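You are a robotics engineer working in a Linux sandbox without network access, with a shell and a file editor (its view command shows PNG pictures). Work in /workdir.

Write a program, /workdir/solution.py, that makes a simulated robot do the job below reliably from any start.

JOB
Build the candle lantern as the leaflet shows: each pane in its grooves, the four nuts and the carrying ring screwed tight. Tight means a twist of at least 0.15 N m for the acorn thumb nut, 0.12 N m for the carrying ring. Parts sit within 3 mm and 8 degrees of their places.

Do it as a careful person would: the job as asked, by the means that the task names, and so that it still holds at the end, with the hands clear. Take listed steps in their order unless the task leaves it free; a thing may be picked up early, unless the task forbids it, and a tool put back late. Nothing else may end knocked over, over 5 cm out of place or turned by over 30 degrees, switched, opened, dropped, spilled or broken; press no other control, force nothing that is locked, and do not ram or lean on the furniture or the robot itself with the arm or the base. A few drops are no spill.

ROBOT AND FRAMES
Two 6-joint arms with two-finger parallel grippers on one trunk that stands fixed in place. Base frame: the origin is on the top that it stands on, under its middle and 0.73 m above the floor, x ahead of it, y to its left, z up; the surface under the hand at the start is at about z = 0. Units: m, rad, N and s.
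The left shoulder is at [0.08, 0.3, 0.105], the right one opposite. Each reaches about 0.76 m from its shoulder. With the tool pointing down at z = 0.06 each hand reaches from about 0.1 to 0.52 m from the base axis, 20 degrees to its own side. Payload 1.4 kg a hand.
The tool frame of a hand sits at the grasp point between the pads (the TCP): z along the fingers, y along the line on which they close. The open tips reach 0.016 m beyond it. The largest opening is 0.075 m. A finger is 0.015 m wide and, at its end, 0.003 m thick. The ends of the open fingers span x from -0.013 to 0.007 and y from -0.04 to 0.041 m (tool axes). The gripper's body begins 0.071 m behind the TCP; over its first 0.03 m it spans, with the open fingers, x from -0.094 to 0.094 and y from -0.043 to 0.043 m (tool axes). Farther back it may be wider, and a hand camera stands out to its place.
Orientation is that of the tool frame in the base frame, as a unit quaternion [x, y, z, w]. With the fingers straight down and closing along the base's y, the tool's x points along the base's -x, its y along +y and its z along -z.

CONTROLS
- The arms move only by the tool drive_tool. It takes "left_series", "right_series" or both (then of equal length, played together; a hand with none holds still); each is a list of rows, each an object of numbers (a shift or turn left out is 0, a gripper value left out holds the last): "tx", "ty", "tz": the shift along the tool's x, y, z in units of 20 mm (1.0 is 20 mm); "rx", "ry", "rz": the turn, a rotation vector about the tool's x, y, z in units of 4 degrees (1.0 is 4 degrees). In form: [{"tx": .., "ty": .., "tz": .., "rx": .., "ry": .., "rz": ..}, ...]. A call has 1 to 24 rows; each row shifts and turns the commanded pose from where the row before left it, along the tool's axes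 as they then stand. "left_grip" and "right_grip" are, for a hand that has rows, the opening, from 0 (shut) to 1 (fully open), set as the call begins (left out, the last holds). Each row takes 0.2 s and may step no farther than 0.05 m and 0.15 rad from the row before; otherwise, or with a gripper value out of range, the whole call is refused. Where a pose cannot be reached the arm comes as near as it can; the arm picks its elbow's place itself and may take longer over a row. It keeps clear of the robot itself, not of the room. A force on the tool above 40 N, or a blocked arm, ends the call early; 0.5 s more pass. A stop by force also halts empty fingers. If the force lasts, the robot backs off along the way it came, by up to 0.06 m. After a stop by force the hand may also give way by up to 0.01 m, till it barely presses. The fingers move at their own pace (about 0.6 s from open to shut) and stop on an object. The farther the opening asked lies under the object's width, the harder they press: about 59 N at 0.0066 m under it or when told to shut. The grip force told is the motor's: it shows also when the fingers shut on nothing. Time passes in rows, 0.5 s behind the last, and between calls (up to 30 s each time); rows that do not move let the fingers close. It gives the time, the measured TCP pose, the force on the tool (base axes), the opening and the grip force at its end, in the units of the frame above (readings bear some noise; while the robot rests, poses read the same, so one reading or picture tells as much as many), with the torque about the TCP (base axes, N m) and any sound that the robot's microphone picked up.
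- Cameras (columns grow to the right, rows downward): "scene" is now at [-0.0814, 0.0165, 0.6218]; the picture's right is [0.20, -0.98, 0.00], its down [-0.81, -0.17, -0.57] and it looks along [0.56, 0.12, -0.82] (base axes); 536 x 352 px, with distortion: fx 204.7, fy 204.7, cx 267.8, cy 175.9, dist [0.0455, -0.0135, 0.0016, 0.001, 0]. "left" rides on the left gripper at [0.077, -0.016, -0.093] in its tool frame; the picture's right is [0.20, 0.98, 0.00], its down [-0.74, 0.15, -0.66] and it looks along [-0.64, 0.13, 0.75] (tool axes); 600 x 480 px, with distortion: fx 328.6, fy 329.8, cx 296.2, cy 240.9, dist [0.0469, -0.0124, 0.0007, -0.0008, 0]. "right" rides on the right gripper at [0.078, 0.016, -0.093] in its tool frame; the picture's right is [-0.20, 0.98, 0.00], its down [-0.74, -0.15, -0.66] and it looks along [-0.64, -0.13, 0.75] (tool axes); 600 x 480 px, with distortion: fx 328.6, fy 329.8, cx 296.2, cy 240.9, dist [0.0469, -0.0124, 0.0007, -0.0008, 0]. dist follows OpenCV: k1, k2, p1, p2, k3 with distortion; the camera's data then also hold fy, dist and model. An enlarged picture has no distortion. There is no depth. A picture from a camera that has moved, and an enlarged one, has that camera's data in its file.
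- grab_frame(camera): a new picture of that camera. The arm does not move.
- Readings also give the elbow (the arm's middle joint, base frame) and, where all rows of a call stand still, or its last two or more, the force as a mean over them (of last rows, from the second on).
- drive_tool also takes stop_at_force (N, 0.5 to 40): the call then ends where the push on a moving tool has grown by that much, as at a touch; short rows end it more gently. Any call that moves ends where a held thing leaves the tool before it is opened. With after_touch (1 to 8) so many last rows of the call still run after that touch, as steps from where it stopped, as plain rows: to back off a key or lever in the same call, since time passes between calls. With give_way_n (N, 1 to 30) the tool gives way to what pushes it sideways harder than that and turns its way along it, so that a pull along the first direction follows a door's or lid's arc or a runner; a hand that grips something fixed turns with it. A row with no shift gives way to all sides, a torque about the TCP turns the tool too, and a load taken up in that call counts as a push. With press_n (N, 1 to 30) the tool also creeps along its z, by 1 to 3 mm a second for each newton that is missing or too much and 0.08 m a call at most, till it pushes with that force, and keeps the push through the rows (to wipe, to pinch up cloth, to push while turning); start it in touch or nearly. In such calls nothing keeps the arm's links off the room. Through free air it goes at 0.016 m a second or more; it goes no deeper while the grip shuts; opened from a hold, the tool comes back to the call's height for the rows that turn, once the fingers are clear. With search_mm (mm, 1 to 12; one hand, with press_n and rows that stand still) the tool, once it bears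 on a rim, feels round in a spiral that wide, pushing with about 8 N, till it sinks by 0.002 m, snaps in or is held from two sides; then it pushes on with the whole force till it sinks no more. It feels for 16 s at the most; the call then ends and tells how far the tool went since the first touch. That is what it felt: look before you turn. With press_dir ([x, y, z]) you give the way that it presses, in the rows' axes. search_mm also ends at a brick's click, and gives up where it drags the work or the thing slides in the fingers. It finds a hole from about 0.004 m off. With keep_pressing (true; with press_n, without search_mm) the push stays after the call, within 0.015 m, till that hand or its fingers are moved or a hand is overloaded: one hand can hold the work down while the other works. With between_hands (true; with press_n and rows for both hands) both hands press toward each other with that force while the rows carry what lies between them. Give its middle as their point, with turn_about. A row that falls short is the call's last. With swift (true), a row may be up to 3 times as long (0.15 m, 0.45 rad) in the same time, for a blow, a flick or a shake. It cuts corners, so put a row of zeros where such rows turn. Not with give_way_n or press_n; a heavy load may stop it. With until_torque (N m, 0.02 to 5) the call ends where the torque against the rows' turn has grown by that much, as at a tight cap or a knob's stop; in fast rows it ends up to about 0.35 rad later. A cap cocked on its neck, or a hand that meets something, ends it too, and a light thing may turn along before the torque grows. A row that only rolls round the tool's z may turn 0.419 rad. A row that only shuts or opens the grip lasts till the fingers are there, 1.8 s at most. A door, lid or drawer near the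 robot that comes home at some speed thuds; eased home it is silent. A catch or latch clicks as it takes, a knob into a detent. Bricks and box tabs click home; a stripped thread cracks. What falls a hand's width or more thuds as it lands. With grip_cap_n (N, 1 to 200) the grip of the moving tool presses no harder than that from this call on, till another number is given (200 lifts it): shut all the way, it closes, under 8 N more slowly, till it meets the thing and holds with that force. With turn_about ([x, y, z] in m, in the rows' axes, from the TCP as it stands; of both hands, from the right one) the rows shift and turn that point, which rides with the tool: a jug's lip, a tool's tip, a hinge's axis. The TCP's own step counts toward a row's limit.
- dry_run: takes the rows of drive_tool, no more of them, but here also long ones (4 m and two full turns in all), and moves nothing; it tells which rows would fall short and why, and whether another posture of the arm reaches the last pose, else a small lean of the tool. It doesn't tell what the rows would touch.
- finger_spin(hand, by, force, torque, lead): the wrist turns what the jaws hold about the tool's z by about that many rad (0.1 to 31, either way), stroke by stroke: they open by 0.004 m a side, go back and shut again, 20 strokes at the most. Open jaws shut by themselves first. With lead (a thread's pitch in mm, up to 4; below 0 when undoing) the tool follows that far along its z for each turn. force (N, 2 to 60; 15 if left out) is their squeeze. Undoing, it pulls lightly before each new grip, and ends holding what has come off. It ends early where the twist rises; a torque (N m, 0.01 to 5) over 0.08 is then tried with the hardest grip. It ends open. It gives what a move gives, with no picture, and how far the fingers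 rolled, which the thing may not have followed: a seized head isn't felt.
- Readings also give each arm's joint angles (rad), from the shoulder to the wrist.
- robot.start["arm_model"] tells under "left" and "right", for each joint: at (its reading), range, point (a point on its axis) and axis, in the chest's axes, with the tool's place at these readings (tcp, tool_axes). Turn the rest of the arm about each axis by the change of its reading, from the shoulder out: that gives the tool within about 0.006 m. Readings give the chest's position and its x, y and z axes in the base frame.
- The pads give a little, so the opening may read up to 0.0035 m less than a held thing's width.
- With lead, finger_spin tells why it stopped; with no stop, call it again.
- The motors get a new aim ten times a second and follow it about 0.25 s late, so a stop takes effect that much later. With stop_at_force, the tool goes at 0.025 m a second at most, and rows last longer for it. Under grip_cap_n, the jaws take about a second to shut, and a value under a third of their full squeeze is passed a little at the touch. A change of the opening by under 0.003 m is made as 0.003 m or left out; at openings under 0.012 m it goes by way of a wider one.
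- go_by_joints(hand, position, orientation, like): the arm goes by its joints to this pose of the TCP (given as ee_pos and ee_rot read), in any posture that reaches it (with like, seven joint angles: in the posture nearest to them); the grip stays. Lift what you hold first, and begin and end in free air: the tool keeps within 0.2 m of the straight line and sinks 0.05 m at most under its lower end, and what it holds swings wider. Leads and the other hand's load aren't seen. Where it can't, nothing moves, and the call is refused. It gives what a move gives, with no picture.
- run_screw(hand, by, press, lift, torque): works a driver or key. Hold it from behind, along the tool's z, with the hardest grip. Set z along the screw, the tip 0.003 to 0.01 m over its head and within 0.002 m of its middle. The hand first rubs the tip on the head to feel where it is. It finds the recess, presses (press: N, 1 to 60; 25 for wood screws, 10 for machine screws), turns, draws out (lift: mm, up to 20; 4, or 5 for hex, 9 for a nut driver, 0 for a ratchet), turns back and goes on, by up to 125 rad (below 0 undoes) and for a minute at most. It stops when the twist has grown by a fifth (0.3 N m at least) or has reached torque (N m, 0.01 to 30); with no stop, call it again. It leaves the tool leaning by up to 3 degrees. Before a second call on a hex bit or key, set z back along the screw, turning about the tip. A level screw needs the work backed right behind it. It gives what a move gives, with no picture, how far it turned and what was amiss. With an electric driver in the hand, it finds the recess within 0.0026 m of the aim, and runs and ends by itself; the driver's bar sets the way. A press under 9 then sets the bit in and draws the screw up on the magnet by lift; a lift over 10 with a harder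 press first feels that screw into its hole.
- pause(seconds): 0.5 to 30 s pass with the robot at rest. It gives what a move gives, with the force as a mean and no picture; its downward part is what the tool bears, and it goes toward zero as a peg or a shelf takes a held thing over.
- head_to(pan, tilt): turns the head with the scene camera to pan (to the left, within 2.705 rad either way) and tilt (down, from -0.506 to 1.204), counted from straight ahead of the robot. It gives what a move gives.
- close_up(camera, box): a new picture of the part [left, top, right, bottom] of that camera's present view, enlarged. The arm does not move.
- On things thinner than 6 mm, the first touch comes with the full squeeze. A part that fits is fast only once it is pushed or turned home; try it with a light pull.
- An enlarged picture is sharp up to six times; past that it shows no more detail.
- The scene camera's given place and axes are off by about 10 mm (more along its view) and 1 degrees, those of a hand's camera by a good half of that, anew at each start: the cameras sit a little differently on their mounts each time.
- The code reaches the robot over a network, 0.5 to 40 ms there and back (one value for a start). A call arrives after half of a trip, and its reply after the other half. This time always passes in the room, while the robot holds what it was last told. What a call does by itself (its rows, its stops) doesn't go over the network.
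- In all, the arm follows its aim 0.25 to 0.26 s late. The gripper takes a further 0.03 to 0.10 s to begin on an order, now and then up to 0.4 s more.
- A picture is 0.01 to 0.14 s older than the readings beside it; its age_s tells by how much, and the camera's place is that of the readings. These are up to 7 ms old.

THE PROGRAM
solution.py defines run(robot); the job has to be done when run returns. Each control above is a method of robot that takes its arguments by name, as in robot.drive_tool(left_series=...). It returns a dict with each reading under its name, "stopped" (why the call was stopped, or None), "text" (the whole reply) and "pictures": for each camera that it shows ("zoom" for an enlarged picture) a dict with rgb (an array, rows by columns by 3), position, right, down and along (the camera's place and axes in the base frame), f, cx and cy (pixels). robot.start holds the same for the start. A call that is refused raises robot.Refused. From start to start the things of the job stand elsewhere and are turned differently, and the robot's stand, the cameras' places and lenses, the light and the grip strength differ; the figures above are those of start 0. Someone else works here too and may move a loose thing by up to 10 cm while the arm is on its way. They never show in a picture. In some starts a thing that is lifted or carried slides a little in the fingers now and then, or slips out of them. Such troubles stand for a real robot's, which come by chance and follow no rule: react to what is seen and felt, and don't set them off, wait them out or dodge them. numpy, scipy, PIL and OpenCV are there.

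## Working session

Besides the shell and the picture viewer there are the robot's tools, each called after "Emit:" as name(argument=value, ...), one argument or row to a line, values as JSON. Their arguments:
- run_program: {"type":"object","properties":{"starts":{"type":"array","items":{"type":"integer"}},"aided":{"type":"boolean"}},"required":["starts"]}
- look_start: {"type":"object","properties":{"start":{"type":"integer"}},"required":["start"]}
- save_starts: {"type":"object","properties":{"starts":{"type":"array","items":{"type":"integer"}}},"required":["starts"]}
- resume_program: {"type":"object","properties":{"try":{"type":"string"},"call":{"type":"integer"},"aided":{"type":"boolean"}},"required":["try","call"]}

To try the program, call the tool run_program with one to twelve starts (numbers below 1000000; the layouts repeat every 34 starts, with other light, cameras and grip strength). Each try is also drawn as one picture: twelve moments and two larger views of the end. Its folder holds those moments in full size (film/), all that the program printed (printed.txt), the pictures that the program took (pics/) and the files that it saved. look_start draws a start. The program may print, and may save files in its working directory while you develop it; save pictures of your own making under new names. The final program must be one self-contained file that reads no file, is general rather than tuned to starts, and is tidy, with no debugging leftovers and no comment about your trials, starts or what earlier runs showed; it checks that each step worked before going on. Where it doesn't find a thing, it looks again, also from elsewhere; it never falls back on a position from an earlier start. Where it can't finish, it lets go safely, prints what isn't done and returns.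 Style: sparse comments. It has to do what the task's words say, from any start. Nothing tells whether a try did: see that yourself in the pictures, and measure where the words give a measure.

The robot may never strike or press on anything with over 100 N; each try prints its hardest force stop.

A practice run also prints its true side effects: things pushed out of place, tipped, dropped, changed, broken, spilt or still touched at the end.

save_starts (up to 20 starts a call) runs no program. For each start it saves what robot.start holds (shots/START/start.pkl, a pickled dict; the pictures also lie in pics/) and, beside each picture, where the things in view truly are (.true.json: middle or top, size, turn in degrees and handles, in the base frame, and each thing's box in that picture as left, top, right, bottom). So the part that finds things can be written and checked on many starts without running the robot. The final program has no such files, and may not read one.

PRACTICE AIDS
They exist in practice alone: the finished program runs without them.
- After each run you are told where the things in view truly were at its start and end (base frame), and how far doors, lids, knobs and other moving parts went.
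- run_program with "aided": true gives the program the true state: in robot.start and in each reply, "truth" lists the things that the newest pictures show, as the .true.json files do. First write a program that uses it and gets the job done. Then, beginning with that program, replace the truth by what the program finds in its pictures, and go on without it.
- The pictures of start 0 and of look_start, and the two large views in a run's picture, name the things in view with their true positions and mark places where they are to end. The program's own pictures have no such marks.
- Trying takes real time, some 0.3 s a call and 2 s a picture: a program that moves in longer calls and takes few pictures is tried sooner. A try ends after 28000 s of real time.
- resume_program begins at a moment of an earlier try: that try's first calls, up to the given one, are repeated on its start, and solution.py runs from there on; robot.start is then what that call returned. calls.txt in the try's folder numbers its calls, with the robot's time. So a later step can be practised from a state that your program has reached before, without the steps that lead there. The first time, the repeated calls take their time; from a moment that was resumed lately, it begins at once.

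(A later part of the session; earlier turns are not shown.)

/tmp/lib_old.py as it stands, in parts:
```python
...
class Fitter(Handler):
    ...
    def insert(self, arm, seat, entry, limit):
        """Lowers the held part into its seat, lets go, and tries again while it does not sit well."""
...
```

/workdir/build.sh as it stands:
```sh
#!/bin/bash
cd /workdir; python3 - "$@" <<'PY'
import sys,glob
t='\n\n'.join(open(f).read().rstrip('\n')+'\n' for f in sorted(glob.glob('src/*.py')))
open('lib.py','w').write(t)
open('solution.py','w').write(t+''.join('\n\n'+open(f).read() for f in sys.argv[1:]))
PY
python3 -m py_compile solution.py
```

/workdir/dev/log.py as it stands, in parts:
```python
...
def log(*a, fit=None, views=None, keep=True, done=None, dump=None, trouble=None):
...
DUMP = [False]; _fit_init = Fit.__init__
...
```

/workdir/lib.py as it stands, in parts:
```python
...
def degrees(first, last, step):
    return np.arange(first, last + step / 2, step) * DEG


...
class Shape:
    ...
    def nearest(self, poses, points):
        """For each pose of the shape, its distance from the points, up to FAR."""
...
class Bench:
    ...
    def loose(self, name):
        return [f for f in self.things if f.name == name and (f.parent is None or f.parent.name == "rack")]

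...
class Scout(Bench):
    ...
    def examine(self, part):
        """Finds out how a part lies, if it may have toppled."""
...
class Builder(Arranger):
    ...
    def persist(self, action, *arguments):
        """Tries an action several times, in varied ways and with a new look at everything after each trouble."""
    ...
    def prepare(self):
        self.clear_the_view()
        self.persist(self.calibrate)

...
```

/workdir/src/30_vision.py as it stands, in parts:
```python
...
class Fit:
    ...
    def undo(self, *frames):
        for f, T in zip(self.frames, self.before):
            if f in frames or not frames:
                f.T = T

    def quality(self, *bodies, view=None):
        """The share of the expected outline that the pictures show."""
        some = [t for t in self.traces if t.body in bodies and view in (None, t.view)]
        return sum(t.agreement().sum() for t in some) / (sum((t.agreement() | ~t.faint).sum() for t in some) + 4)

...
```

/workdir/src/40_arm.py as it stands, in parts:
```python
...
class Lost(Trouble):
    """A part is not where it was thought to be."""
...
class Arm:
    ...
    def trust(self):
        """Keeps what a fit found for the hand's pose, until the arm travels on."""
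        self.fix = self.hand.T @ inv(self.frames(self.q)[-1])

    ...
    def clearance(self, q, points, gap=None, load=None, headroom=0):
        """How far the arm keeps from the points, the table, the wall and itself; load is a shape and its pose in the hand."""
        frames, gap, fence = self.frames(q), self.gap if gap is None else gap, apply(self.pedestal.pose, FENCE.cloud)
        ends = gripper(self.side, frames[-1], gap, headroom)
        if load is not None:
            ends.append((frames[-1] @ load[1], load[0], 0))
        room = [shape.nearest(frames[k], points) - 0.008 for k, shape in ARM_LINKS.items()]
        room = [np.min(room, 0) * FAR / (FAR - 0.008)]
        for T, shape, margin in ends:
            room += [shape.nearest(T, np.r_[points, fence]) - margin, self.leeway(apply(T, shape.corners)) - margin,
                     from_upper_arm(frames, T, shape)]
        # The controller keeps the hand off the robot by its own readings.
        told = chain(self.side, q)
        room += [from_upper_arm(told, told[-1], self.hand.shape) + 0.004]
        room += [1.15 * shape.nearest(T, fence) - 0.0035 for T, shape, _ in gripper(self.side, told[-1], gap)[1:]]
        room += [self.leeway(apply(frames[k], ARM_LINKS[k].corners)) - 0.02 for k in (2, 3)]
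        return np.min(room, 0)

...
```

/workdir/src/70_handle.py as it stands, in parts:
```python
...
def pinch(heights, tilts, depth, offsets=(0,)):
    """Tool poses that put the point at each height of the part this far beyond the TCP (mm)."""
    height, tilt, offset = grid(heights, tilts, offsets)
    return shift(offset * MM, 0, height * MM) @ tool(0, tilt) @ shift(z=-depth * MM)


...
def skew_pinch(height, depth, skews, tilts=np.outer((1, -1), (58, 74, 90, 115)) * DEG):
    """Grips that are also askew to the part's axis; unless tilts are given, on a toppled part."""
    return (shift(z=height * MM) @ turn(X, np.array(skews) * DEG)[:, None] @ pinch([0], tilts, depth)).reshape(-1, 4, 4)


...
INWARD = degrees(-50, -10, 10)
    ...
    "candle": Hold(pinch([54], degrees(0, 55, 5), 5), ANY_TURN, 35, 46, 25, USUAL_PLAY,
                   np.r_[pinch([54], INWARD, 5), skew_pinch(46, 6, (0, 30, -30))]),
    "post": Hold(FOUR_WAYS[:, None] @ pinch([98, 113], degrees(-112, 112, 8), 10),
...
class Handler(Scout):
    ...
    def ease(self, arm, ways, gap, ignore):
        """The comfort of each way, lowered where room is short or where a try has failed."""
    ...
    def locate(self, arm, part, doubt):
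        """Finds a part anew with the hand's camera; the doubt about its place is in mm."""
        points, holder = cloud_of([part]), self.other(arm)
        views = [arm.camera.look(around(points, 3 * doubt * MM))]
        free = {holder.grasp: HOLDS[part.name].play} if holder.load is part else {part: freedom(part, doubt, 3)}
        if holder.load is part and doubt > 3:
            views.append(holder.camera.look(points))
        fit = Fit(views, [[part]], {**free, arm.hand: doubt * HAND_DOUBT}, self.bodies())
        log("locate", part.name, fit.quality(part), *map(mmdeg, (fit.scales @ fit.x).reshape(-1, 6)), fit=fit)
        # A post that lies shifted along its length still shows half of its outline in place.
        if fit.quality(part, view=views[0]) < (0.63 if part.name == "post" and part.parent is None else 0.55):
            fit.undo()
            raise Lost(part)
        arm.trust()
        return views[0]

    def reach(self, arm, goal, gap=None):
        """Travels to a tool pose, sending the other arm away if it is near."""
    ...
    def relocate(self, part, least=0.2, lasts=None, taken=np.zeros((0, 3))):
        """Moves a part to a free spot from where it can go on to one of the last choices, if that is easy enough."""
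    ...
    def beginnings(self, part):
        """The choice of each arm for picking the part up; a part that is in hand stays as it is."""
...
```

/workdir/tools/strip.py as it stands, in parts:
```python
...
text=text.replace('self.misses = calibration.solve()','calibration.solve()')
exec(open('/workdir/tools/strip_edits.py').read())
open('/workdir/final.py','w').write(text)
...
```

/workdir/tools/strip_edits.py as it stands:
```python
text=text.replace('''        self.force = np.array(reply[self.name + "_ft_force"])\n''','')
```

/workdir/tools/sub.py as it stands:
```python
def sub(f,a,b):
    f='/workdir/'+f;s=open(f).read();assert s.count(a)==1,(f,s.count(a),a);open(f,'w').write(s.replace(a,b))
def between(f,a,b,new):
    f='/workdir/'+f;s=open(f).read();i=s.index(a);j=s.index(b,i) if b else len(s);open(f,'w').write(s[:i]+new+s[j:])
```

View /tmp/a.png

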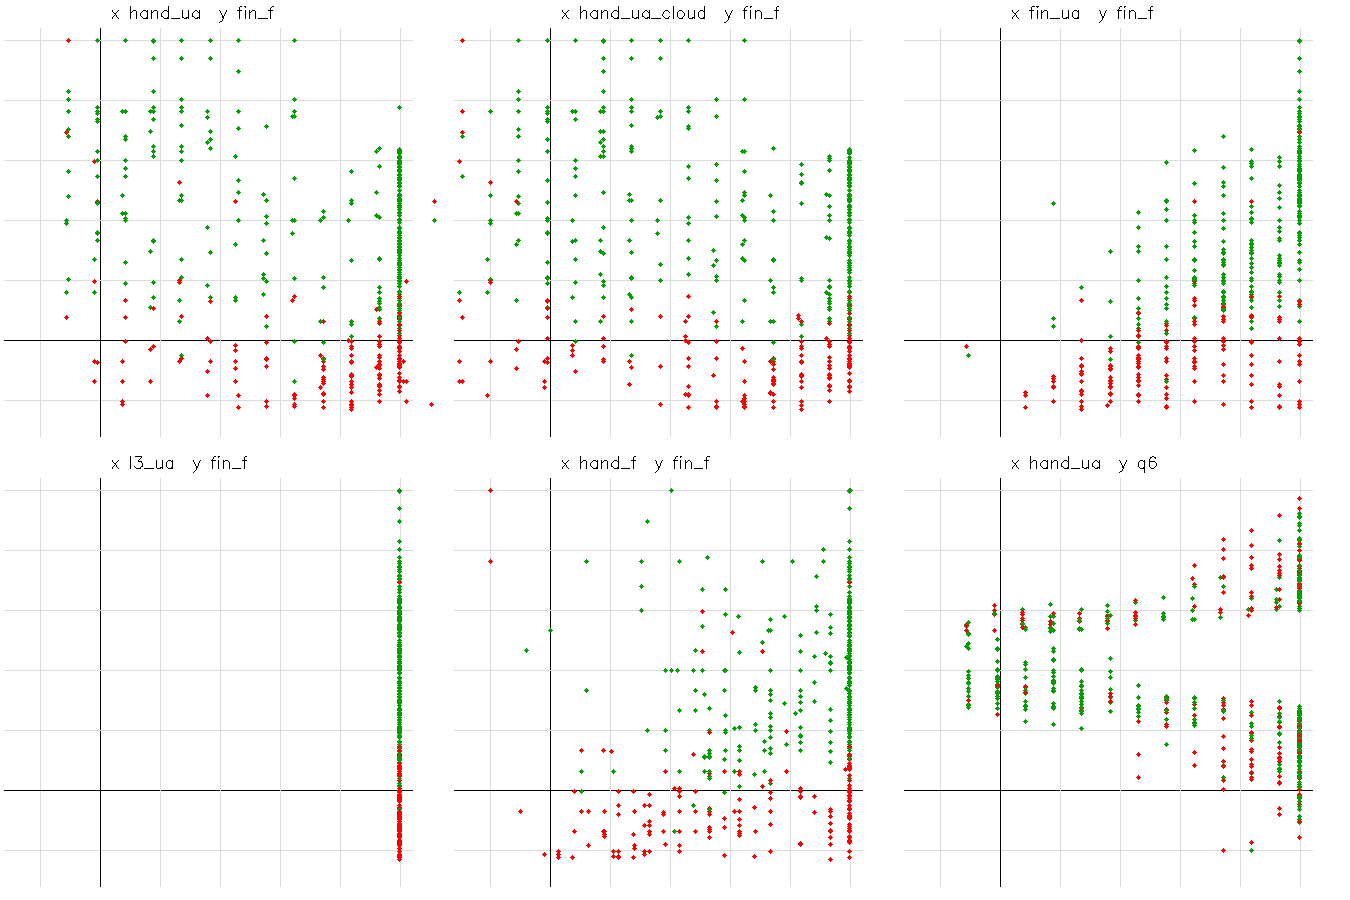

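```bash
cd /workdir; cat > /tmp/e.py <<'E'
import sys,re;sys.path.insert(0,'/workdir/tools')
from sub import *
sub('src/70_handle.py','''np.r_[pinch([54], INWARD, 5), skew_pinch(46, 6, (0, 30, -30))]''','''np.r_[pinch([54], INWARD, 5), pinch([54], degrees(-12, 0, 4), 5, [3]), skew_pinch(46, 6, (0, 30, -30))]''')
E
python3 /tmp/e.py; ./build.sh; python3 dev/m6.py | grep -v ' e0.00'
```

```text
051_start31 [143.57 299.71] 0.23225348413726
   g20 e0.23 c0.43 q6 -0.32 vis0.06 [5. 5. 6.] [6. 6. 6.] [13. 13. 13.]
   g19 e0.10 c0.40 q6 -0.29 vis0.31 [4. 5. 6.] [3. 3. 3.] [11. 11. 11.]
   g18 e0.10 c0.36 q6 -0.27 vis0.54 [4. 4. 6.] [0. 0. 0.] [6. 6. 8.]
   g17 e0.09 c0.32 q6 -0.24 vis0.73 [4. 4. 5.] [-2. -2. -2.] [3. 6. 6.]
   g1 e0.04 c0.47 q6 -0.30 vis0.00 [3. 5. 5.] [-2. -2. -2.] [6. 6. 6.]
   g18 e-0.01 c0.35 q6 -0.33 vis0.71 [3. 3. 3.] [8. 8. 8.] [16. 16. 16.]
052_start31 [143.47 299.72] 0.23214806095880386
   g20 e0.23 c0.43 q6 -0.32 vis0.06 [5. 5. 6.] [6. 6. 6.] [13. 13. 13.]
   g19 e0.10 c0.40 q6 -0.29 vis0.30 [4. 5. 6.] [3. 3. 3.] [11. 11. 11.]
   g18 e0.10 c0.36 q6 -0.27 vis0.52 [4. 4. 5.] [0. 0. 0.] [6. 6. 8.]
   g1 e0.04 c0.47 q6 -0.30 vis0.00 [3. 5. 5.] [-2. -2. -2.] [6. 6. 6.]
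   g18 e-0.00 c0.35 q6 -0.33 vis0.67 [3. 3. 3.] [8. 8. 8.] [16. 16. 16.]
052_start99 [143.66 298.6 ] 0.25628763751361266
   g20 e0.26 c0.44 q6 -0.33 vis0.15 [6. 7. 7.] [6. 6. 6.] [13. 13. 13.]
   g19 e0.19 c0.41 q6 -0.30 vis0.45 [5. 6. 6.] [3. 3. 3.] [11. 11. 11.]
   g17 e0.11 c0.33 q6 -0.25 vis0.81 [4. 4. 7.] [-2. -2. -2.] [6. 6. 8.]
   g18 e0.10 c0.37 q6 -0.27 vis0.63 [4. 5. 6.] [0. 0. 0.] [8. 8. 8.]
   g16 e0.08 c0.33 q6 -0.27 vis0.63 [4. 4. 4.] [0. 0. 0.] [8. 6. 8.]
   g1 e0.07 c0.48 q6 -0.30 vis0.00 [5. 5. 6.] [-2. -2. -2.] [8. 8. 8.]
   g18 e0.07 c0.36 q6 -0.33 vis0.81 [4. 4. 4.] [11. 11. 11.] [16. 16. 16.]
052_start65 [143.6  300.45] 0.2561103937596975
   g20 e0.26 c0.44 q6 -0.33 vis0.15 [6. 7. 6.] [6. 6. 6.] [13. 13. 13.]
   g17 e0.11 c0.33 q6 -0.25 vis0.75 [4. 4. 7.] [-2. -2. -2.] [6. 6. 8.]
   g19 e0.10 c0.40 q6 -0.30 vis0.45 [4. 6. 6.] [3. 3. 3.] [11. 11. 11.]
   g18 e0.10 c0.37 q6 -0.27 vis0.63 [4. 4. 6.] [0. 0. 0.] [8. 8. 8.]
   g19 e0.06 c0.39 q6 -0.36 vis0.61 [4. 4. 3.] [13. 13. 13.] [21. 21. 21.]
   g0 e0.06 c0.42 q6 -0.34 vis0.06 [4. 3. 3.] [6. 6. 6.] [16. 16. 16.]
   g18 e0.06 c0.36 q6 -0.33 vis0.75 [4. 4. 3.] [ 8.  8. 11.] [16. 16. 16.]
```

```bash
cd /workdir; cat > /tmp/e.py <<'E'
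import sys,re;sys.path.insert(0,'/workdir/tools')
from sub import *
sub('src/70_handle.py','''degrees(-12, 0, 4), 5, [3])''','''degrees(-12, 0, 4), 5, [3.3])''')
sub('src/40_arm.py','''1.15 * shape.nearest(T, fence) - 0.0035''','''1.15 * shape.nearest(T, fence) - 0.0025''')
sub('src/70_handle.py','''            fit.undo()
            raise Lost(part)
        arm.trust()
''','''            fit.undo()
            # Where the robot itself hides a part for the second time, the look before has to do.
            if part.name not in self.lost or part.parent is not None or sum(len(t.uv) for t in fit.traces) > 14:
                raise Lost(part)
        arm.trust()
''')
sub('src/70_handle.py','''        log("locate", part.name, fit.quality(part), ''','''        log("locate", part.name, fit.quality(part), sum(len(t.uv) for t in fit.traces), ''')
E
python3 /tmp/e.py; cat > dev/r9.py <<'E'
@guarded
def run(robot):
    DUMP[0] = False; BAD[0] = 5
    b = Builder(robot)
    def move():
        if time.time() - T0 > 460: raise SystemError("time")
        part = b.loose("candle")[0]
        b.examine(part)
        log("ease", [c.ease.max() for c in b.beginnings(part)], part.T[:2, 3] * 1000)
        if not b.relocate(part): raise Lost(part, "cannot be brought")
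    try:
        b.prepare()
        b.persist(move)
        print("moved", robot.n)
    except SystemError as e:
        print(e)
E
./build.sh dev/log.py dev/r9.py; python3 dev/m6.py | grep -v ' e0.00' | head -12; grep -n "def __init__" -A22 src/30_vision.py | sed -n '/class Trace/,$p' | head -5; sed -n '/^class Trace/,/def project/p' src/30_vision.py
```

```text
051_start31 [143.57 299.71] 0.2824017984511029
   g20 e0.32 c0.44 q6 -0.32 vis0.07 [5. 7. 6.] [6. 6. 6.] [13. 13. 13.]
   g19 e0.18 c0.40 q6 -0.29 vis0.32 [4. 5. 6.] [3. 3. 3.] [11. 11. 11.]
   g18 e0.18 c0.36 q6 -0.27 vis0.58 [4. 4. 6.] [0. 0. 0.] [6. 6. 8.]
   g17 e0.15 c0.32 q6 -0.24 vis0.73 [4. 4. 5.] [-2. -2. -2.] [3. 6. 6.]
   g18 e0.12 c0.35 q6 -0.33 vis0.73 [4. 3. 3.] [8. 8. 8.] [16. 16. 16.]
   g1 e0.07 c0.47 q6 -0.30 vis0.00 [3. 5. 5.] [-2. -2. -2.] [6. 6. 6.]
   g20 e0.06 c0.42 q6 -0.39 vis0.26 [3. 3. 3.] [16. 16. 16.] [24. 24. 24.]
052_start31 [143.47 299.72] 0.2823912868735643
   g20 e0.32 c0.43 q6 -0.32 vis0.06 [5. 5. 6.] [6. 6. 6.] [13. 13. 13.]
   g19 e0.18 c0.40 q6 -0.29 vis0.31 [4. 5. 6.] [3. 3. 3.] [11. 11. 11.]
   g18 e0.18 c0.36 q6 -0.27 vis0.54 [4. 4. 6.] [0. 0. 0.] [6. 6. 8.]
class Trace:
    """The outline of one body in one view, and where the picture shows it."""

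    def __init__(self, view, body, solids):
        self.view, self.body = view, body
        self.rows, self.contrast, self.faint = visible_outline(body, view.frame.pose[:3, 3], solids)
        self.project()
        keep = view.inside(self.uv, 4) & (self.depth > 0.03)
        self.rows, self.contrast, self.faint = self.rows[keep], self.contrast[keep], self.faint[keep]
        self.project()

    def project(self):
```

Emit:
run_program(
  starts=[31,65,99,167,201,235,269],
)

```text
start 31: the program ran to its end; ended at 170 s after 95 calls; force stops 0; side effects: none; picture: runs/054_start31/film.png
truly, at the start (base frame, m): lantern base middle [0.157, -0.12, 0.079], turned -86.0 degrees; candle socket middle [0.159, 0.039, 0.018], turned 151.0 degrees; wax candle middle [0.142, 0.302, 0.032], turned -106.0 degrees; grooved corner post middle [0.313, 0.251, 0.01], turned -78.0 degrees; amber pane middle [0.411, -0.188, 0.067], turned -91.0 degrees; grooved corner post middle [0.324, 0.318, 0.01], turned -95.0 degrees; amber pane middle [0.459, -0.189, 0.067], turned -91.0 degrees; grooved corner post middle [0.333, 0.369, 0.01], turned -92.0 degrees; amber pane middle [0.495, -0.19, 0.067], turned -91.0 degrees; grooved corner post middle [0.278, 0.462, 0.01], turned -94.0 degrees; amber pane middle [0.537, -0.191, 0.067], turned -91.0 degrees; lantern roof middle [0.462, 0.087, 0.037], turned -90.0 degrees; acorn thumb nut middle [0.38, -0.295, 0.015], turned -156.0 degrees; acorn thumb nut middle [0.291, 0.17, 0.015], turned -178.0 degrees; acorn thumb nut middle [0.31, 0.121, 0.015], turned -82.0 degrees; acorn thumb nut middle [0.277, -0.105, 0.015], turned -59.0 degrees
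truly, at the end (base frame, m): lantern base middle [0.157, -0.12, 0.079], turned -86.0 degrees; candle socket middle [0.159, 0.039, 0.018], turned 151.0 degrees; wax candle middle [0.25, 0.073, 0.032], turned -148.0 degrees; grooved corner post middle [0.313, 0.251, 0.01], turned -78.0 degrees; amber pane middle [0.411, -0.188, 0.067], turned -91.0 degrees; grooved corner post middle [0.324, 0.318, 0.01], turned -95.0 degrees; amber pane middle [0.459, -0.189, 0.067], turned -91.0 degrees; grooved corner post middle [0.333, 0.369, 0.01], turned -92.0 degrees; amber pane middle [0.495, -0.19, 0.067], turned -91.0 degrees; grooved corner post middle [0.278, 0.462, 0.01], turned -94.0 degrees; amber pane middle [0.537, -0.191, 0.067], turned -91.0 degrees; lantern roof middle [0.462, 0.087, 0.037], turned -90.0 degrees; acorn thumb nut middle [0.38, -0.295, 0.015], turned -156.0 degrees; acorn thumb nut middle [0.291, 0.17, 0.015], turned -178.0 degrees; acorn thumb nut middle [0.31, 0.121, 0.015], turned -82.0 degrees; acorn thumb nut middle [0.277, -0.105, 0.015], turned -59.0 degrees
TROUBLE the candle is not where it was 70
moved 95

start 65: the program ran to its end; ended at 151 s after 82 calls; force stops 0; side effects: none; picture: runs/054_start65/film.png
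truly, at the start (base frame, m): lantern base middle [0.157, -0.12, 0.079], turned -86.0 degrees; candle socket middle [0.159, 0.039, 0.018], turned 151.0 degrees; wax candle middle [0.142, 0.302, 0.032], turned -106.0 degrees; grooved corner post middle [0.313, 0.251, 0.01], turned -78.0 degrees; amber pane middle [0.411, -0.188, 0.067], turned -91.0 degrees; grooved corner post middle [0.324, 0.318, 0.01], turned -95.0 degrees; amber pane middle [0.459, -0.189, 0.067], turned -91.0 degrees; grooved corner post middle [0.333, 0.369, 0.01], turned -92.0 degrees; amber pane middle [0.495, -0.19, 0.067], turned -91.0 degrees; grooved corner post middle [0.278, 0.462, 0.01], turned -94.0 degrees; amber pane middle [0.537, -0.191, 0.067], turned -91.0 degrees; lantern roof middle [0.462, 0.087, 0.037], turned -90.0 degrees; acorn thumb nut middle [0.38, -0.295, 0.015], turned -156.0 degrees; acorn thumb nut middle [0.291, 0.17, 0.015], turned -178.0 degrees; acorn thumb nut middle [0.31, 0.121, 0.015], turned -82.0 degrees; acorn thumb nut middle [0.277, -0.105, 0.015], turned -59.0 degrees
truly, at the end (base frame, m): lantern base middle [0.157, -0.12, 0.079], turned -86.0 degrees; candle socket middle [0.159, 0.039, 0.018], turned 151.0 degrees; wax candle middle [0.251, 0.071, 0.032], turned 76.0 degrees; grooved corner post middle [0.313, 0.251, 0.01], turned -78.0 degrees; amber pane middle [0.411, -0.188, 0.067], turned -91.0 degrees; grooved corner post middle [0.324, 0.318, 0.01], turned -95.0 degrees; amber pane middle [0.459, -0.189, 0.067], turned -91.0 degrees; grooved corner post middle [0.333, 0.369, 0.01], turned -92.0 degrees; amber pane middle [0.495, -0.19, 0.067], turned -91.0 degrees; grooved corner post middle [0.278, 0.462, 0.01], turned -94.0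 degrees; amber pane middle [0.537, -0.191, 0.067], turned -91.0 degrees; lantern roof middle [0.462, 0.087, 0.037], turned -90.0 degrees; acorn thumb nut middle [0.38, -0.295, 0.015], turned -156.0 degrees; acorn thumb nut middle [0.291, 0.17, 0.015], turned -178.0 degrees; acorn thumb nut middle [0.277, -0.105, 0.015], turned -59.0 degrees; carrying ring middle [0.307, 0.0, 0.029], turned -44.0 degrees
moved 82

start 99: the program ran to its end; ended at 140 s after 84 calls; force stops 0; side effects: none; picture: runs/054_start99/film.png
truly, at the start (base frame, m): lantern base middle [0.157, -0.12, 0.079], turned -86.0 degrees; candle socket middle [0.159, 0.039, 0.018], turned 151.0 degrees; wax candle middle [0.142, 0.302, 0.032], turned -106.0 degrees; grooved corner post middle [0.313, 0.251, 0.01], turned -78.0 degrees; amber pane middle [0.411, -0.188, 0.067], turned -91.0 degrees; grooved corner post middle [0.324, 0.318, 0.01], turned -95.0 degrees; amber pane middle [0.459, -0.189, 0.067], turned -91.0 degrees; grooved corner post middle [0.333, 0.369, 0.01], turned -92.0 degrees; amber pane middle [0.495, -0.19, 0.067], turned -91.0 degrees; grooved corner post middle [0.278, 0.462, 0.01], turned -94.0 degrees; amber pane middle [0.537, -0.191, 0.067], turned -91.0 degrees; lantern roof middle [0.462, 0.087, 0.037], turned -90.0 degrees; acorn thumb nut middle [0.38, -0.295, 0.015], turned -156.0 degrees; acorn thumb nut middle [0.291, 0.17, 0.015], turned -178.0 degrees; acorn thumb nut middle [0.31, 0.121, 0.015], turned -82.0 degrees; acorn thumb nut middle [0.277, -0.105, 0.015], turned -59.0 degrees
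truly, at the end (base frame, m): lantern base middle [0.157, -0.12, 0.079], turned -86.0 degrees; candle socket middle [0.159, 0.039, 0.018], turned 151.0 degrees; wax candle middle [0.254, 0.073, 0.032], turned -118.0 degrees; grooved corner post middle [0.313, 0.251, 0.01], turned -78.0 degrees; amber pane middle [0.411, -0.188, 0.067], turned -91.0 degrees; grooved corner post middle [0.324, 0.318, 0.01], turned -95.0 degrees; amber pane middle [0.459, -0.189, 0.067], turned -91.0 degrees; grooved corner post middle [0.333, 0.369, 0.01], turned -92.0 degrees; amber pane middle [0.495, -0.19, 0.067], turned -91.0 degrees; grooved corner post middle [0.278, 0.462, 0.01], turned -94.0 degrees; amber pane middle [0.537, -0.191, 0.067], turned -91.0 degrees; lantern roof middle [0.462, 0.087, 0.037], turned -90.0 degrees; acorn thumb nut middle [0.38, -0.295, 0.015], turned -156.0 degrees; acorn thumb nut middle [0.291, 0.17, 0.015], turned -178.0 degrees; acorn thumb nut middle [0.31, 0.121, 0.015], turned -82.0 degrees; acorn thumb nut middle [0.277, -0.105, 0.015], turned -59.0 degrees
moved 84

start 167: the program ran to its end; ended at 150 s after 82 calls; force stops 0; side effects: none; picture: runs/054_start167/film.png
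truly, at the start (base frame, m): lantern base middle [0.157, -0.12, 0.079], turned -86.0 degrees; candle socket middle [0.159, 0.039, 0.018], turned 151.0 degrees; wax candle middle [0.142, 0.302, 0.032], turned -106.0 degrees; grooved corner post middle [0.313, 0.251, 0.01], turned -78.0 degrees; amber pane middle [0.411, -0.188, 0.067], turned -91.0 degrees; grooved corner post middle [0.324, 0.318, 0.01], turned -95.0 degrees; amber pane middle [0.459, -0.189, 0.067], turned -91.0 degrees; grooved corner post middle [0.333, 0.369, 0.01], turned -92.0 degrees; amber pane middle [0.495, -0.19, 0.067], turned -91.0 degrees; grooved corner post middle [0.278, 0.462, 0.01], turned -94.0 degrees; amber pane middle [0.537, -0.191, 0.067], turned -91.0 degrees; lantern roof middle [0.462, 0.087, 0.037], turned -90.0 degrees; acorn thumb nut middle [0.38, -0.295, 0.015], turned -156.0 degrees; acorn thumb nut middle [0.291, 0.17, 0.015], turned -178.0 degrees; acorn thumb nut middle [0.31, 0.121, 0.015], turned -82.0 degrees; acorn thumb nut middle [0.277, -0.105, 0.015], turned -59.0 degrees
truly, at the end (base frame, m): lantern base middle [0.157, -0.12, 0.079], turned -86.0 degrees; candle socket middle [0.159, 0.039, 0.018], turned 151.0 degrees; wax candle middle [0.253, 0.071, 0.032], turned -119.0 degrees; grooved corner post middle [0.313, 0.251, 0.01], turned -78.0 degrees; amber pane middle [0.411, -0.188, 0.067], turned -91.0 degrees; grooved corner post middle [0.324, 0.318, 0.01], turned -95.0 degrees; amber pane middle [0.459, -0.189, 0.067], turned -91.0 degrees; grooved corner post middle [0.333, 0.369, 0.01], turned -92.0 degrees; amber pane middle [0.495, -0.19, 0.067], turned -91.0 degrees; grooved corner post middle [0.278, 0.462, 0.01], turned -94.0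 degrees; amber pane middle [0.537, -0.191, 0.067], turned -91.0 degrees; lantern roof middle [0.462, 0.087, 0.037], turned -90.0 degrees; acorn thumb nut middle [0.38, -0.295, 0.015], turned -156.0 degrees; acorn thumb nut middle [0.291, 0.17, 0.015], turned -178.0 degrees; acorn thumb nut middle [0.31, 0.121, 0.015], turned -82.0 degrees; acorn thumb nut middle [0.277, -0.105, 0.015], turned -59.0 degrees
moved 82

start 201: the program ran to its end; ended at 158 s after 84 calls; force stops 0; side effects: none; picture: runs/054_start201/film.png
truly, at the start (base frame, m): lantern base middle [0.157, -0.12, 0.079], turned -86.0 degrees; candle socket middle [0.159, 0.039, 0.018], turned 151.0 degrees; wax candle middle [0.142, 0.302, 0.032], turned -106.0 degrees; grooved corner post middle [0.313, 0.251, 0.01], turned -78.0 degrees; amber pane middle [0.411, -0.188, 0.067], turned -91.0 degrees; grooved corner post middle [0.324, 0.318, 0.01], turned -95.0 degrees; amber pane middle [0.459, -0.189, 0.067], turned -91.0 degrees; grooved corner post middle [0.333, 0.369, 0.01], turned -92.0 degrees; amber pane middle [0.495, -0.19, 0.067], turned -91.0 degrees; grooved corner post middle [0.278, 0.462, 0.01], turned -94.0 degrees; amber pane middle [0.537, -0.191, 0.067], turned -91.0 degrees; lantern roof middle [0.462, 0.087, 0.037], turned -90.0 degrees; acorn thumb nut middle [0.38, -0.295, 0.015], turned -156.0 degrees; acorn thumb nut middle [0.291, 0.17, 0.015], turned -178.0 degrees; acorn thumb nut middle [0.31, 0.121, 0.015], turned -82.0 degrees; acorn thumb nut middle [0.277, -0.105, 0.015], turned -59.0 degrees
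truly, at the end (base frame, m): lantern base middle [0.157, -0.12, 0.079], turned -86.0 degrees; candle socket middle [0.159, 0.039, 0.018], turned 151.0 degrees; wax candle middle [0.248, 0.097, 0.032], turned 119.0 degrees; grooved corner post middle [0.313, 0.251, 0.01], turned -78.0 degrees; amber pane middle [0.411, -0.188, 0.067], turned -91.0 degrees; grooved corner post middle [0.324, 0.318, 0.01], turned -95.0 degrees; amber pane middle [0.459, -0.189, 0.067], turned -91.0 degrees; grooved corner post middle [0.333, 0.369, 0.01], turned -92.0 degrees; amber pane middle [0.495, -0.19, 0.067], turned -91.0 degrees; grooved corner post middle [0.278, 0.462, 0.01], turned -94.0 degrees; amber pane middle [0.537, -0.191, 0.067], turned -91.0 degrees; lantern roof middle [0.462, 0.087, 0.037], turned -90.0 degrees; acorn thumb nut middle [0.38, -0.295, 0.015], turned -156.0 degrees; acorn thumb nut middle [0.291, 0.17, 0.015], turned -178.0 degrees; acorn thumb nut middle [0.277, -0.105, 0.015], turned -59.0 degrees; carrying ring middle [0.307, 0.0, 0.029], turned -44.0 degrees
moved 84

start 235: the program ran to its end; ended at 152 s after 86 calls; force stops 0; side effects: none; picture: runs/054_start235/film.png
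truly, at the start (base frame, m): lantern base middle [0.157, -0.12, 0.079], turned -86.0 degrees; candle socket middle [0.159, 0.039, 0.018], turned 151.0 degrees; wax candle middle [0.142, 0.302, 0.032], turned -106.0 degrees; grooved corner post middle [0.313, 0.251, 0.01], turned -78.0 degrees; amber pane middle [0.411, -0.188, 0.067], turned -91.0 degrees; grooved corner post middle [0.324, 0.318, 0.01], turned -95.0 degrees; amber pane middle [0.459, -0.189, 0.067], turned -91.0 degrees; grooved corner post middle [0.333, 0.369, 0.01], turned -92.0 degrees; amber pane middle [0.495, -0.19, 0.067], turned -91.0 degrees; grooved corner post middle [0.278, 0.462, 0.01], turned -94.0 degrees; amber pane middle [0.537, -0.191, 0.067], turned -91.0 degrees; lantern roof middle [0.462, 0.087, 0.037], turned -90.0 degrees; acorn thumb nut middle [0.38, -0.295, 0.015], turned -156.0 degrees; acorn thumb nut middle [0.291, 0.17, 0.015], turned -178.0 degrees; acorn thumb nut middle [0.31, 0.121, 0.015], turned -82.0 degrees; acorn thumb nut middle [0.277, -0.105, 0.015], turned -59.0 degrees
truly, at the end (base frame, m): lantern base middle [0.157, -0.12, 0.079], turned -86.0 degrees; candle socket middle [0.159, 0.039, 0.018], turned 151.0 degrees; wax candle middle [0.25, 0.07, 0.032], turned -129.0 degrees; grooved corner post middle [0.313, 0.251, 0.01], turned -78.0 degrees; amber pane middle [0.411, -0.188, 0.067], turned -91.0 degrees; grooved corner post middle [0.324, 0.318, 0.01], turned -95.0 degrees; amber pane middle [0.459, -0.189, 0.067], turned -91.0 degrees; grooved corner post middle [0.333, 0.369, 0.01], turned -92.0 degrees; amber pane middle [0.495, -0.19, 0.067], turned -91.0 degrees; grooved corner post middle [0.278, 0.462, 0.01], turned -94.0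 degrees; amber pane middle [0.537, -0.191, 0.067], turned -91.0 degrees; lantern roof middle [0.462, 0.087, 0.037], turned -90.0 degrees; acorn thumb nut middle [0.38, -0.295, 0.015], turned -156.0 degrees; acorn thumb nut middle [0.291, 0.17, 0.015], turned -178.0 degrees; acorn thumb nut middle [0.31, 0.121, 0.015], turned -82.0 degrees; acorn thumb nut middle [0.277, -0.105, 0.015], turned -59.0 degrees
moved 86

start 269: the program ran to its end; ended at 144 s after 85 calls; force stops 0; side effects: none; picture: runs/054_start269/film.png
truly, at the start (base frame, m): lantern base middle [0.157, -0.12, 0.079], turned -86.0 degrees; candle socket middle [0.159, 0.039, 0.018], turned 151.0 degrees; wax candle middle [0.142, 0.302, 0.032], turned -106.0 degrees; grooved corner post middle [0.313, 0.251, 0.01], turned -78.0 degrees; amber pane middle [0.411, -0.188, 0.067], turned -91.0 degrees; grooved corner post middle [0.324, 0.318, 0.01], turned -95.0 degrees; amber pane middle [0.459, -0.189, 0.067], turned -91.0 degrees; grooved corner post middle [0.333, 0.369, 0.01], turned -92.0 degrees; amber pane middle [0.495, -0.19, 0.067], turned -91.0 degrees; grooved corner post middle [0.278, 0.462, 0.01], turned -94.0 degrees; amber pane middle [0.537, -0.191, 0.067], turned -91.0 degrees; lantern roof middle [0.462, 0.087, 0.037], turned -90.0 degrees; acorn thumb nut middle [0.38, -0.295, 0.015], turned -156.0 degrees; acorn thumb nut middle [0.291, 0.17, 0.015], turned -178.0 degrees; acorn thumb nut middle [0.31, 0.121, 0.015], turned -82.0 degrees; acorn thumb nut middle [0.277, -0.105, 0.015], turned -59.0 degrees
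truly, at the end (base frame, m): lantern base middle [0.157, -0.12, 0.079], turned -86.0 degrees; candle socket middle [0.159, 0.039, 0.018], turned 151.0 degrees; wax candle middle [0.251, 0.071, 0.032], turned -118.0 degrees; grooved corner post middle [0.313, 0.251, 0.01], turned -78.0 degrees; amber pane middle [0.411, -0.188, 0.067], turned -91.0 degrees; grooved corner post middle [0.324, 0.318, 0.01], turned -95.0 degrees; amber pane middle [0.459, -0.189, 0.067], turned -91.0 degrees; grooved corner post middle [0.333, 0.369, 0.01], turned -92.0 degrees; amber pane middle [0.495, -0.19, 0.067], turned -91.0 degrees; grooved corner post middle [0.278, 0.462, 0.01], turned -94.0 degrees; amber pane middle [0.537, -0.191, 0.067], turned -91.0 degrees; lantern roof middle [0.462, 0.087, 0.037], turned -90.0 degrees; acorn thumb nut middle [0.38, -0.295, 0.015], turned -156.0 degrees; acorn thumb nut middle [0.291, 0.17, 0.015], turned -178.0 degrees; acorn thumb nut middle [0.31, 0.121, 0.015], turned -82.0 degrees; acorn thumb nut middle [0.277, -0.105, 0.015], turned -59.0 degrees
moved 85
```

```bash
cd /workdir; for r in runs/054_*; do echo $r; grep -A100 'done calibrate' $r/log.txt | grep -v 'rack seen\|survey\|base False\|examine candle' | sed "s/drive_tool None .*(row/(row/" | cut -c1-130 | head -26; done
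```

```text
runs/054_start167
[94 c69 199s cpu27] done calibrate so0 ca0 po0 pa0 ro0 nu0 ri0
[95 c69 199s cpu27] ease [0.2835447150883587, 0.0] [144.54 301.14]
[96 c69 200s cpu27] relocate candle 1 [0.25 0.07]
[97 c71 214s cpu27] locate candle 0.733 11 [-0.78 -1.37  0.    0.   -0.   -0.  ] [-0.46  0.92  1.19  0.1  -0.    0.  ]
[99 c73 217s cpu27] locate candle 0.792 20 [ 0.15 -0.07 -0.   -0.   -0.    0.  ] [ 0.13  0.05 -0.45 -0.04  0.03 -0.  ]
[101 c74 219s cpu27] near grip [ 0.04  0.39 -0.13 -0.11 -0.19  0.14]
[103 c74 219s cpu27] at grip [ 0.04  0.39 -0.13 -0.11 -0.19  0.14]
[104 c75 220s cpu27] gripped candle 33.8 24.3 0.0 [ 1.  -0.7  0. ]
[107 c82 238s cpu28] done move so0 ca0 po0 pa0 ro0 nu0 ri0
runs/054_start201
[91 c68 221s cpu29] done calibrate so0 ca0 po0 pa0 ro0 nu0 ri0
[92 c68 221s cpu29] ease [0.28356194482843233, 0.0] [146.32 299.64]
[93 c68 222s cpu29] relocate candle 1 [0.25 0.09]
[94 c70 236s cpu30] locate candle 0.773 18 [-0.48 -0.91  0.    0.   -0.   -0.  ] [-0.34  0.57 -0.31  0.11  0.06 -0.01]
[96 c72 240s cpu30] locate candle 0.826 19 [ 0.29  0.07 -0.    0.   -0.   -0.  ] [ 0.19 -0.05 -0.05  0.02  0.03 -0.  ]
[100 c75 243s cpu30] near grip [-1.04  0.12 -1.48  0.13 -0.49 -0.05]
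[103 c76 244s cpu30] at grip [-0.59 -0.09  0.23 -0.03  0.06  0.05]
[104 c77 246s cpu30] gripped candle 33.8 24.3 0.0 [-0.4 -0.6 -0.2]
[106 c84 270s cpu30] done move so0 ca0 po0 pa0 ro0 nu0 ri0
runs/054_start235
[84 c70 198s cpu27] done calibrate so0 ca0 po0 pa0 ro0 nu0 ri0
[85 c70 198s cpu27] ease [0.2835232938489884, 0.0] [144.48 300.53]
[86 c70 198s cpu27] relocate candle 1 [0.25 0.07]
[87 c72 214s cpu28] locate candle 0.8 16 [-0.54 -1.23  0.    0.   -0.   -0.  ] [-0.33  0.81  0.58  0.11  0.09 -0.  ]
[89 c74 217s cpu28] locate candle 0.853 30 [ 0.58 -0.12 -0.   -0.02 -0.    0.  ] [ 0.45  0.08 -1.1  -0.22  0.08 -0.02]
[91 c76 219s cpu28] near grip [-0.22 -0.34 -0.75 -0.28  0.15 -0.16]
[93 c76 219s cpu28] at grip [-0.22 -0.34 -0.75 -0.28  0.15 -0.16]
[94 c77 221s cpu28] gripped candle 34.0 24.3 0.0 [0.5 0.6 1.2]
[98 c86 240s cpu28] done move so0 ca0 po0 pa0 ro0 nu0 ri0
runs/054_start269
[92 c69 193s cpu27] done calibrate so0 ca0 po0 pa0 ro0 nu0 ri0
[93 c69 193s cpu27] ease [0.28354999855882446, 0.0] [145.34 299.23]
[94 c69 194s cpu27] relocate candle 1 [0.25 0.07]
[95 c71 209s cpu28] locate candle 0.692 9 [ 1.13 -0.44 -0.   -0.    0.   -0.  ] [ 0.67  0.22 -2.08 -0.23  0.03  0.01]
[97 c73 212s cpu28] locate candle 0.765 13 [-0.76 -0.23  0.01  0.01 -0.    0.  ] [-0.59  0.16  1.54  0.12 -0.01  0.01]
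[99 c75 214s cpu28] near grip [-0.38  0.49 -0.12  0.26 -0.02 -0.04]
[101 c75 214s cpu28] at grip [-0.38  0.49 -0.12  0.26 -0.02 -0.04]
[102 c76 216s cpu28] gripped candle 33.9 24.8 0.0 [ 1.3 -1.8  0.9]
[106 c85 235s cpu28] done move so0 ca0 po0 pa0 ro0 nu0 ri0
runs/054_start31
[93 c68 207s cpu27] done calibrate so0 ca0 po0 pa0 ro0 nu0 ri0
[94 c68 207s cpu28] ease [0.2823956350275693, 0.0] [143.69 299.3 ]
[95 c68 207s cpu28] relocate candle 1 [0.25 0.07]
[96 c70 222s cpu28] locate candle 0.0 0 [0. 0. 0. 0. 0. 0.] [0. 0. 0. 0. 0. 0.]
[97 c70 222s cpu28] TROUBLE the candle is not where it was
[140 c80 257s cpu37] examined candle [0.14 0.3  0.03] 0.055
[141 c80 257s cpu37] ease [0.2657627804856861, 0.0] [144.42 297.68]
[142 c80 257s cpu37] relocate candle 1 [0.25 0.07]
[143 c82 262s cpu38] locate candle 0.733 11 [ 1.73  0.54 -0.   -0.01  0.   -0.  ] [ 0.84 -0.41 -3.12 -0.27  0.04  0.02]
[145 c84 264s cpu38] locate candle 0.688 12 [ 0.41  0.18 -0.   -0.01  0.   -0.  ] [ 0.26 -0.11 -0.83 -0.07  0.   -0.  ]
[147 c86 267s cpu38] near grip [-0.92  0.57 -0.67  0.03 -0.3  -0.66]
[150 c87 267s cpu38] at grip [ 0.11 -0.08  0.06  0.   -0.18 -0.19]
[151 c88 269s cpu38] gripped candle 33.9 24.8 0.0 [1.  0.3 0.6]
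[154 c95 285s cpu38] done move so0 ca0 po0 pa0 ro0 nu0 ri0
runs/054_start65
[88 c68 204s cpu26] done calibrate so0 ca0 po0 pa0 ro0 nu0 ri0
[89 c68 205s cpu27] ease [0.28352546671783585, 0.0] [143.51 300.83]
[90 c68 205s cpu27] relocate candle 1 [0.25 0.07]
[91 c70 220s cpu27] locate candle 0.667 8 [ 0.37 -0.5  -0.   -0.    0.    0.  ] [ 0.13  0.28 -1.26 -0.13 -0.01  0.01]
[93 c72 223s cpu27] locate candle 0.688 12 [ 0.65  0.1  -0.   -0.01  0.    0.  ] [ 0.42 -0.06 -1.17 -0.11  0.01 -0.  ]
[95 c74 225s cpu27] near grip [ 0.23 -0.55 -0.4  -0.1   0.17  0.15]
[97 c74 225s cpu27] at grip [ 0.23 -0.55 -0.4  -0.1   0.17  0.15]
[98 c75 227s cpu27] gripped candle 33.8 24.7 0.0 [-0.1  0.  -0.1]
[100 c82 252s cpu27] done move so0 ca0 po0 pa0 ro0 nu0 ri0
runs/054_start99
[94 c69 197s cpu26] done calibrate so0 ca0 po0 pa0 ro0 nu0 ri0
[95 c69 197s cpu26] ease [0.2835803365094068, 0.0] [143.64 298.7 ]
[96 c69 197s cpu26] relocate candle 1 [0.25 0.07]
[97 c71 213s cpu26] locate candle 0.783 19 [-0.73 -0.51  0.    0.   -0.    0.  ] [-0.46  0.33  0.26  0.09  0.06 -0.  ]
[99 c73 215s cpu26] locate candle 0.879 29 [ 0.1  -0.61 -0.    0.01 -0.   -0.01] [ 0.13  0.39 -0.91  0.05  0.06  0.  ]
[101 c75 218s cpu26] near grip [-0.5   0.14 -0.11  0.09  0.11 -0.08]
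[103 c75 218s cpu26] at grip [-0.5   0.14 -0.11  0.09  0.11 -0.08]
[104 c76 220s cpu26] gripped candle 34.0 24.8 0.0 [1.3 1.3 0.6]
[108 c84 239s cpu27] done move so0 ca0 po0 pa0 ro0 nu0 ri0
```

```bash
cd /workdir && ./build.sh && python3 tools/strip.py && python3 -m py_compile final.py && wc final.py && mkdir -p bak/055 && cp -r src bak/055/ && cat tools/fake.sh && cat build.sh
```

```text
2815 lines; longest 130 ; over 130: 0
  2814  17244 141754 final.py
#!/bin/bash
# fake.sh starts... : kinematic dry runs on two CPUs
cd /workdir; a=();b=();i=0; for s in "$@"; do if ((i%2)); then a+=($s); else b+=($s); fi; i=$((i+1)); done
(timeout 570 python3 dev/fake.py ${a[@]} > /tmp/f1.txt 2>&1 & timeout 570 python3 dev/fake.py ${b[@]} > /tmp/f2.txt 2>&1; wait); cat /tmp/f1.txt /tmp/f2.txt | cut -c1-${CUT:-700}
#!/bin/bash
cd /workdir; python3 - "$@" <<'PY'
import sys,glob
t='\n\n'.join(open(f).read().rstrip('\n')+'\n' for f in sorted(glob.glob('src/*.py')))
open('lib.py','w').write(t)
open('solution.py','w').write(t+''.join('\n\n'+open(f).read() for f in sys.argv[1:]))
PY
python3 -m py_compile solution.py
```

```bash
cd /workdir && (TOUR=1 T=150 W=1 CUT=300 tools/fake.sh 31 24 17 21)
```

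```text
24 tour 9 9 site1.00 soR0.4 caR1.1 site1.00 (mv ring 0.4) poL0.2>0.9 poL0.2>0.9 poL0.0>0.9 poL0.3>0.7 /6 paR1.1 paR0.6 paL0.0>0.5 /12 paL0.0>0.5 roL1.1 nuR1.1 s140 nuL1.1 s135 nuR1.1 s140 nuR1.0 s130 riL0.2 (mv ring 1.1) riR1.1 s114 sim 1259s cpu 39s
21 tour 9 9 site0.00 (drag 55,39) (mv nut 1.0) (mv nut 1.0) (mv ring 0.5) site0.77 soL0.8 caL1.1 site0.77 (mv ring 0.5) poL0.0>1.0 poL0.0>0.7 poL0.3>0.7 poL0.0>0.4 paL0.6 paL0.9 paR0.4 paL0.0>0.8 roR1.1 nuR1.1 s140 nuL1.1 s125 nuR0.9 s140 nuR0.9 s140 riL0.3 s109 sim 1313s cpu 51s
31 tour 9 9 site0.00 (drag 114,18) (mv nut 1.0) (mv ring 1.0) (mv candle 0.4) site0.89 soL0.4 caL0.0 (mv candle 1.1) caR1.1 site0.89 poL0.0>0.7 poL0.0>0.8 poL0.9 poL0.0>0.5 paR0.9 paR0.8 paR0.4 paL0.0>0.6 /6 roL1.1 nuL1.1 s145 nuL1.1 s140 nuR1.1 s140 nuR1.1 s140 riL1.1 s115 sim 1263s cpu 41s
17 tour 9 9 site0.00 (drag 78,38) (mv post 1.0) (mv roof 1.0) (mv nut 0.7) site0.84 soL0.7 caR1.1 site0.84 (mv nut 0.7) poL0.3>0.8 poL0.0>0.7 poR0.3>0.8 poL0.0>0.9 paR1.1 paR0.7 paL0.0>0.8 paL0.0>0.9 roL1.1 nuR1.1 s119 nuR1.1 s135 nuL1.1 s144 nuR0.4 s140 riL1.0 s110 sim 1289s cpu 45s
```

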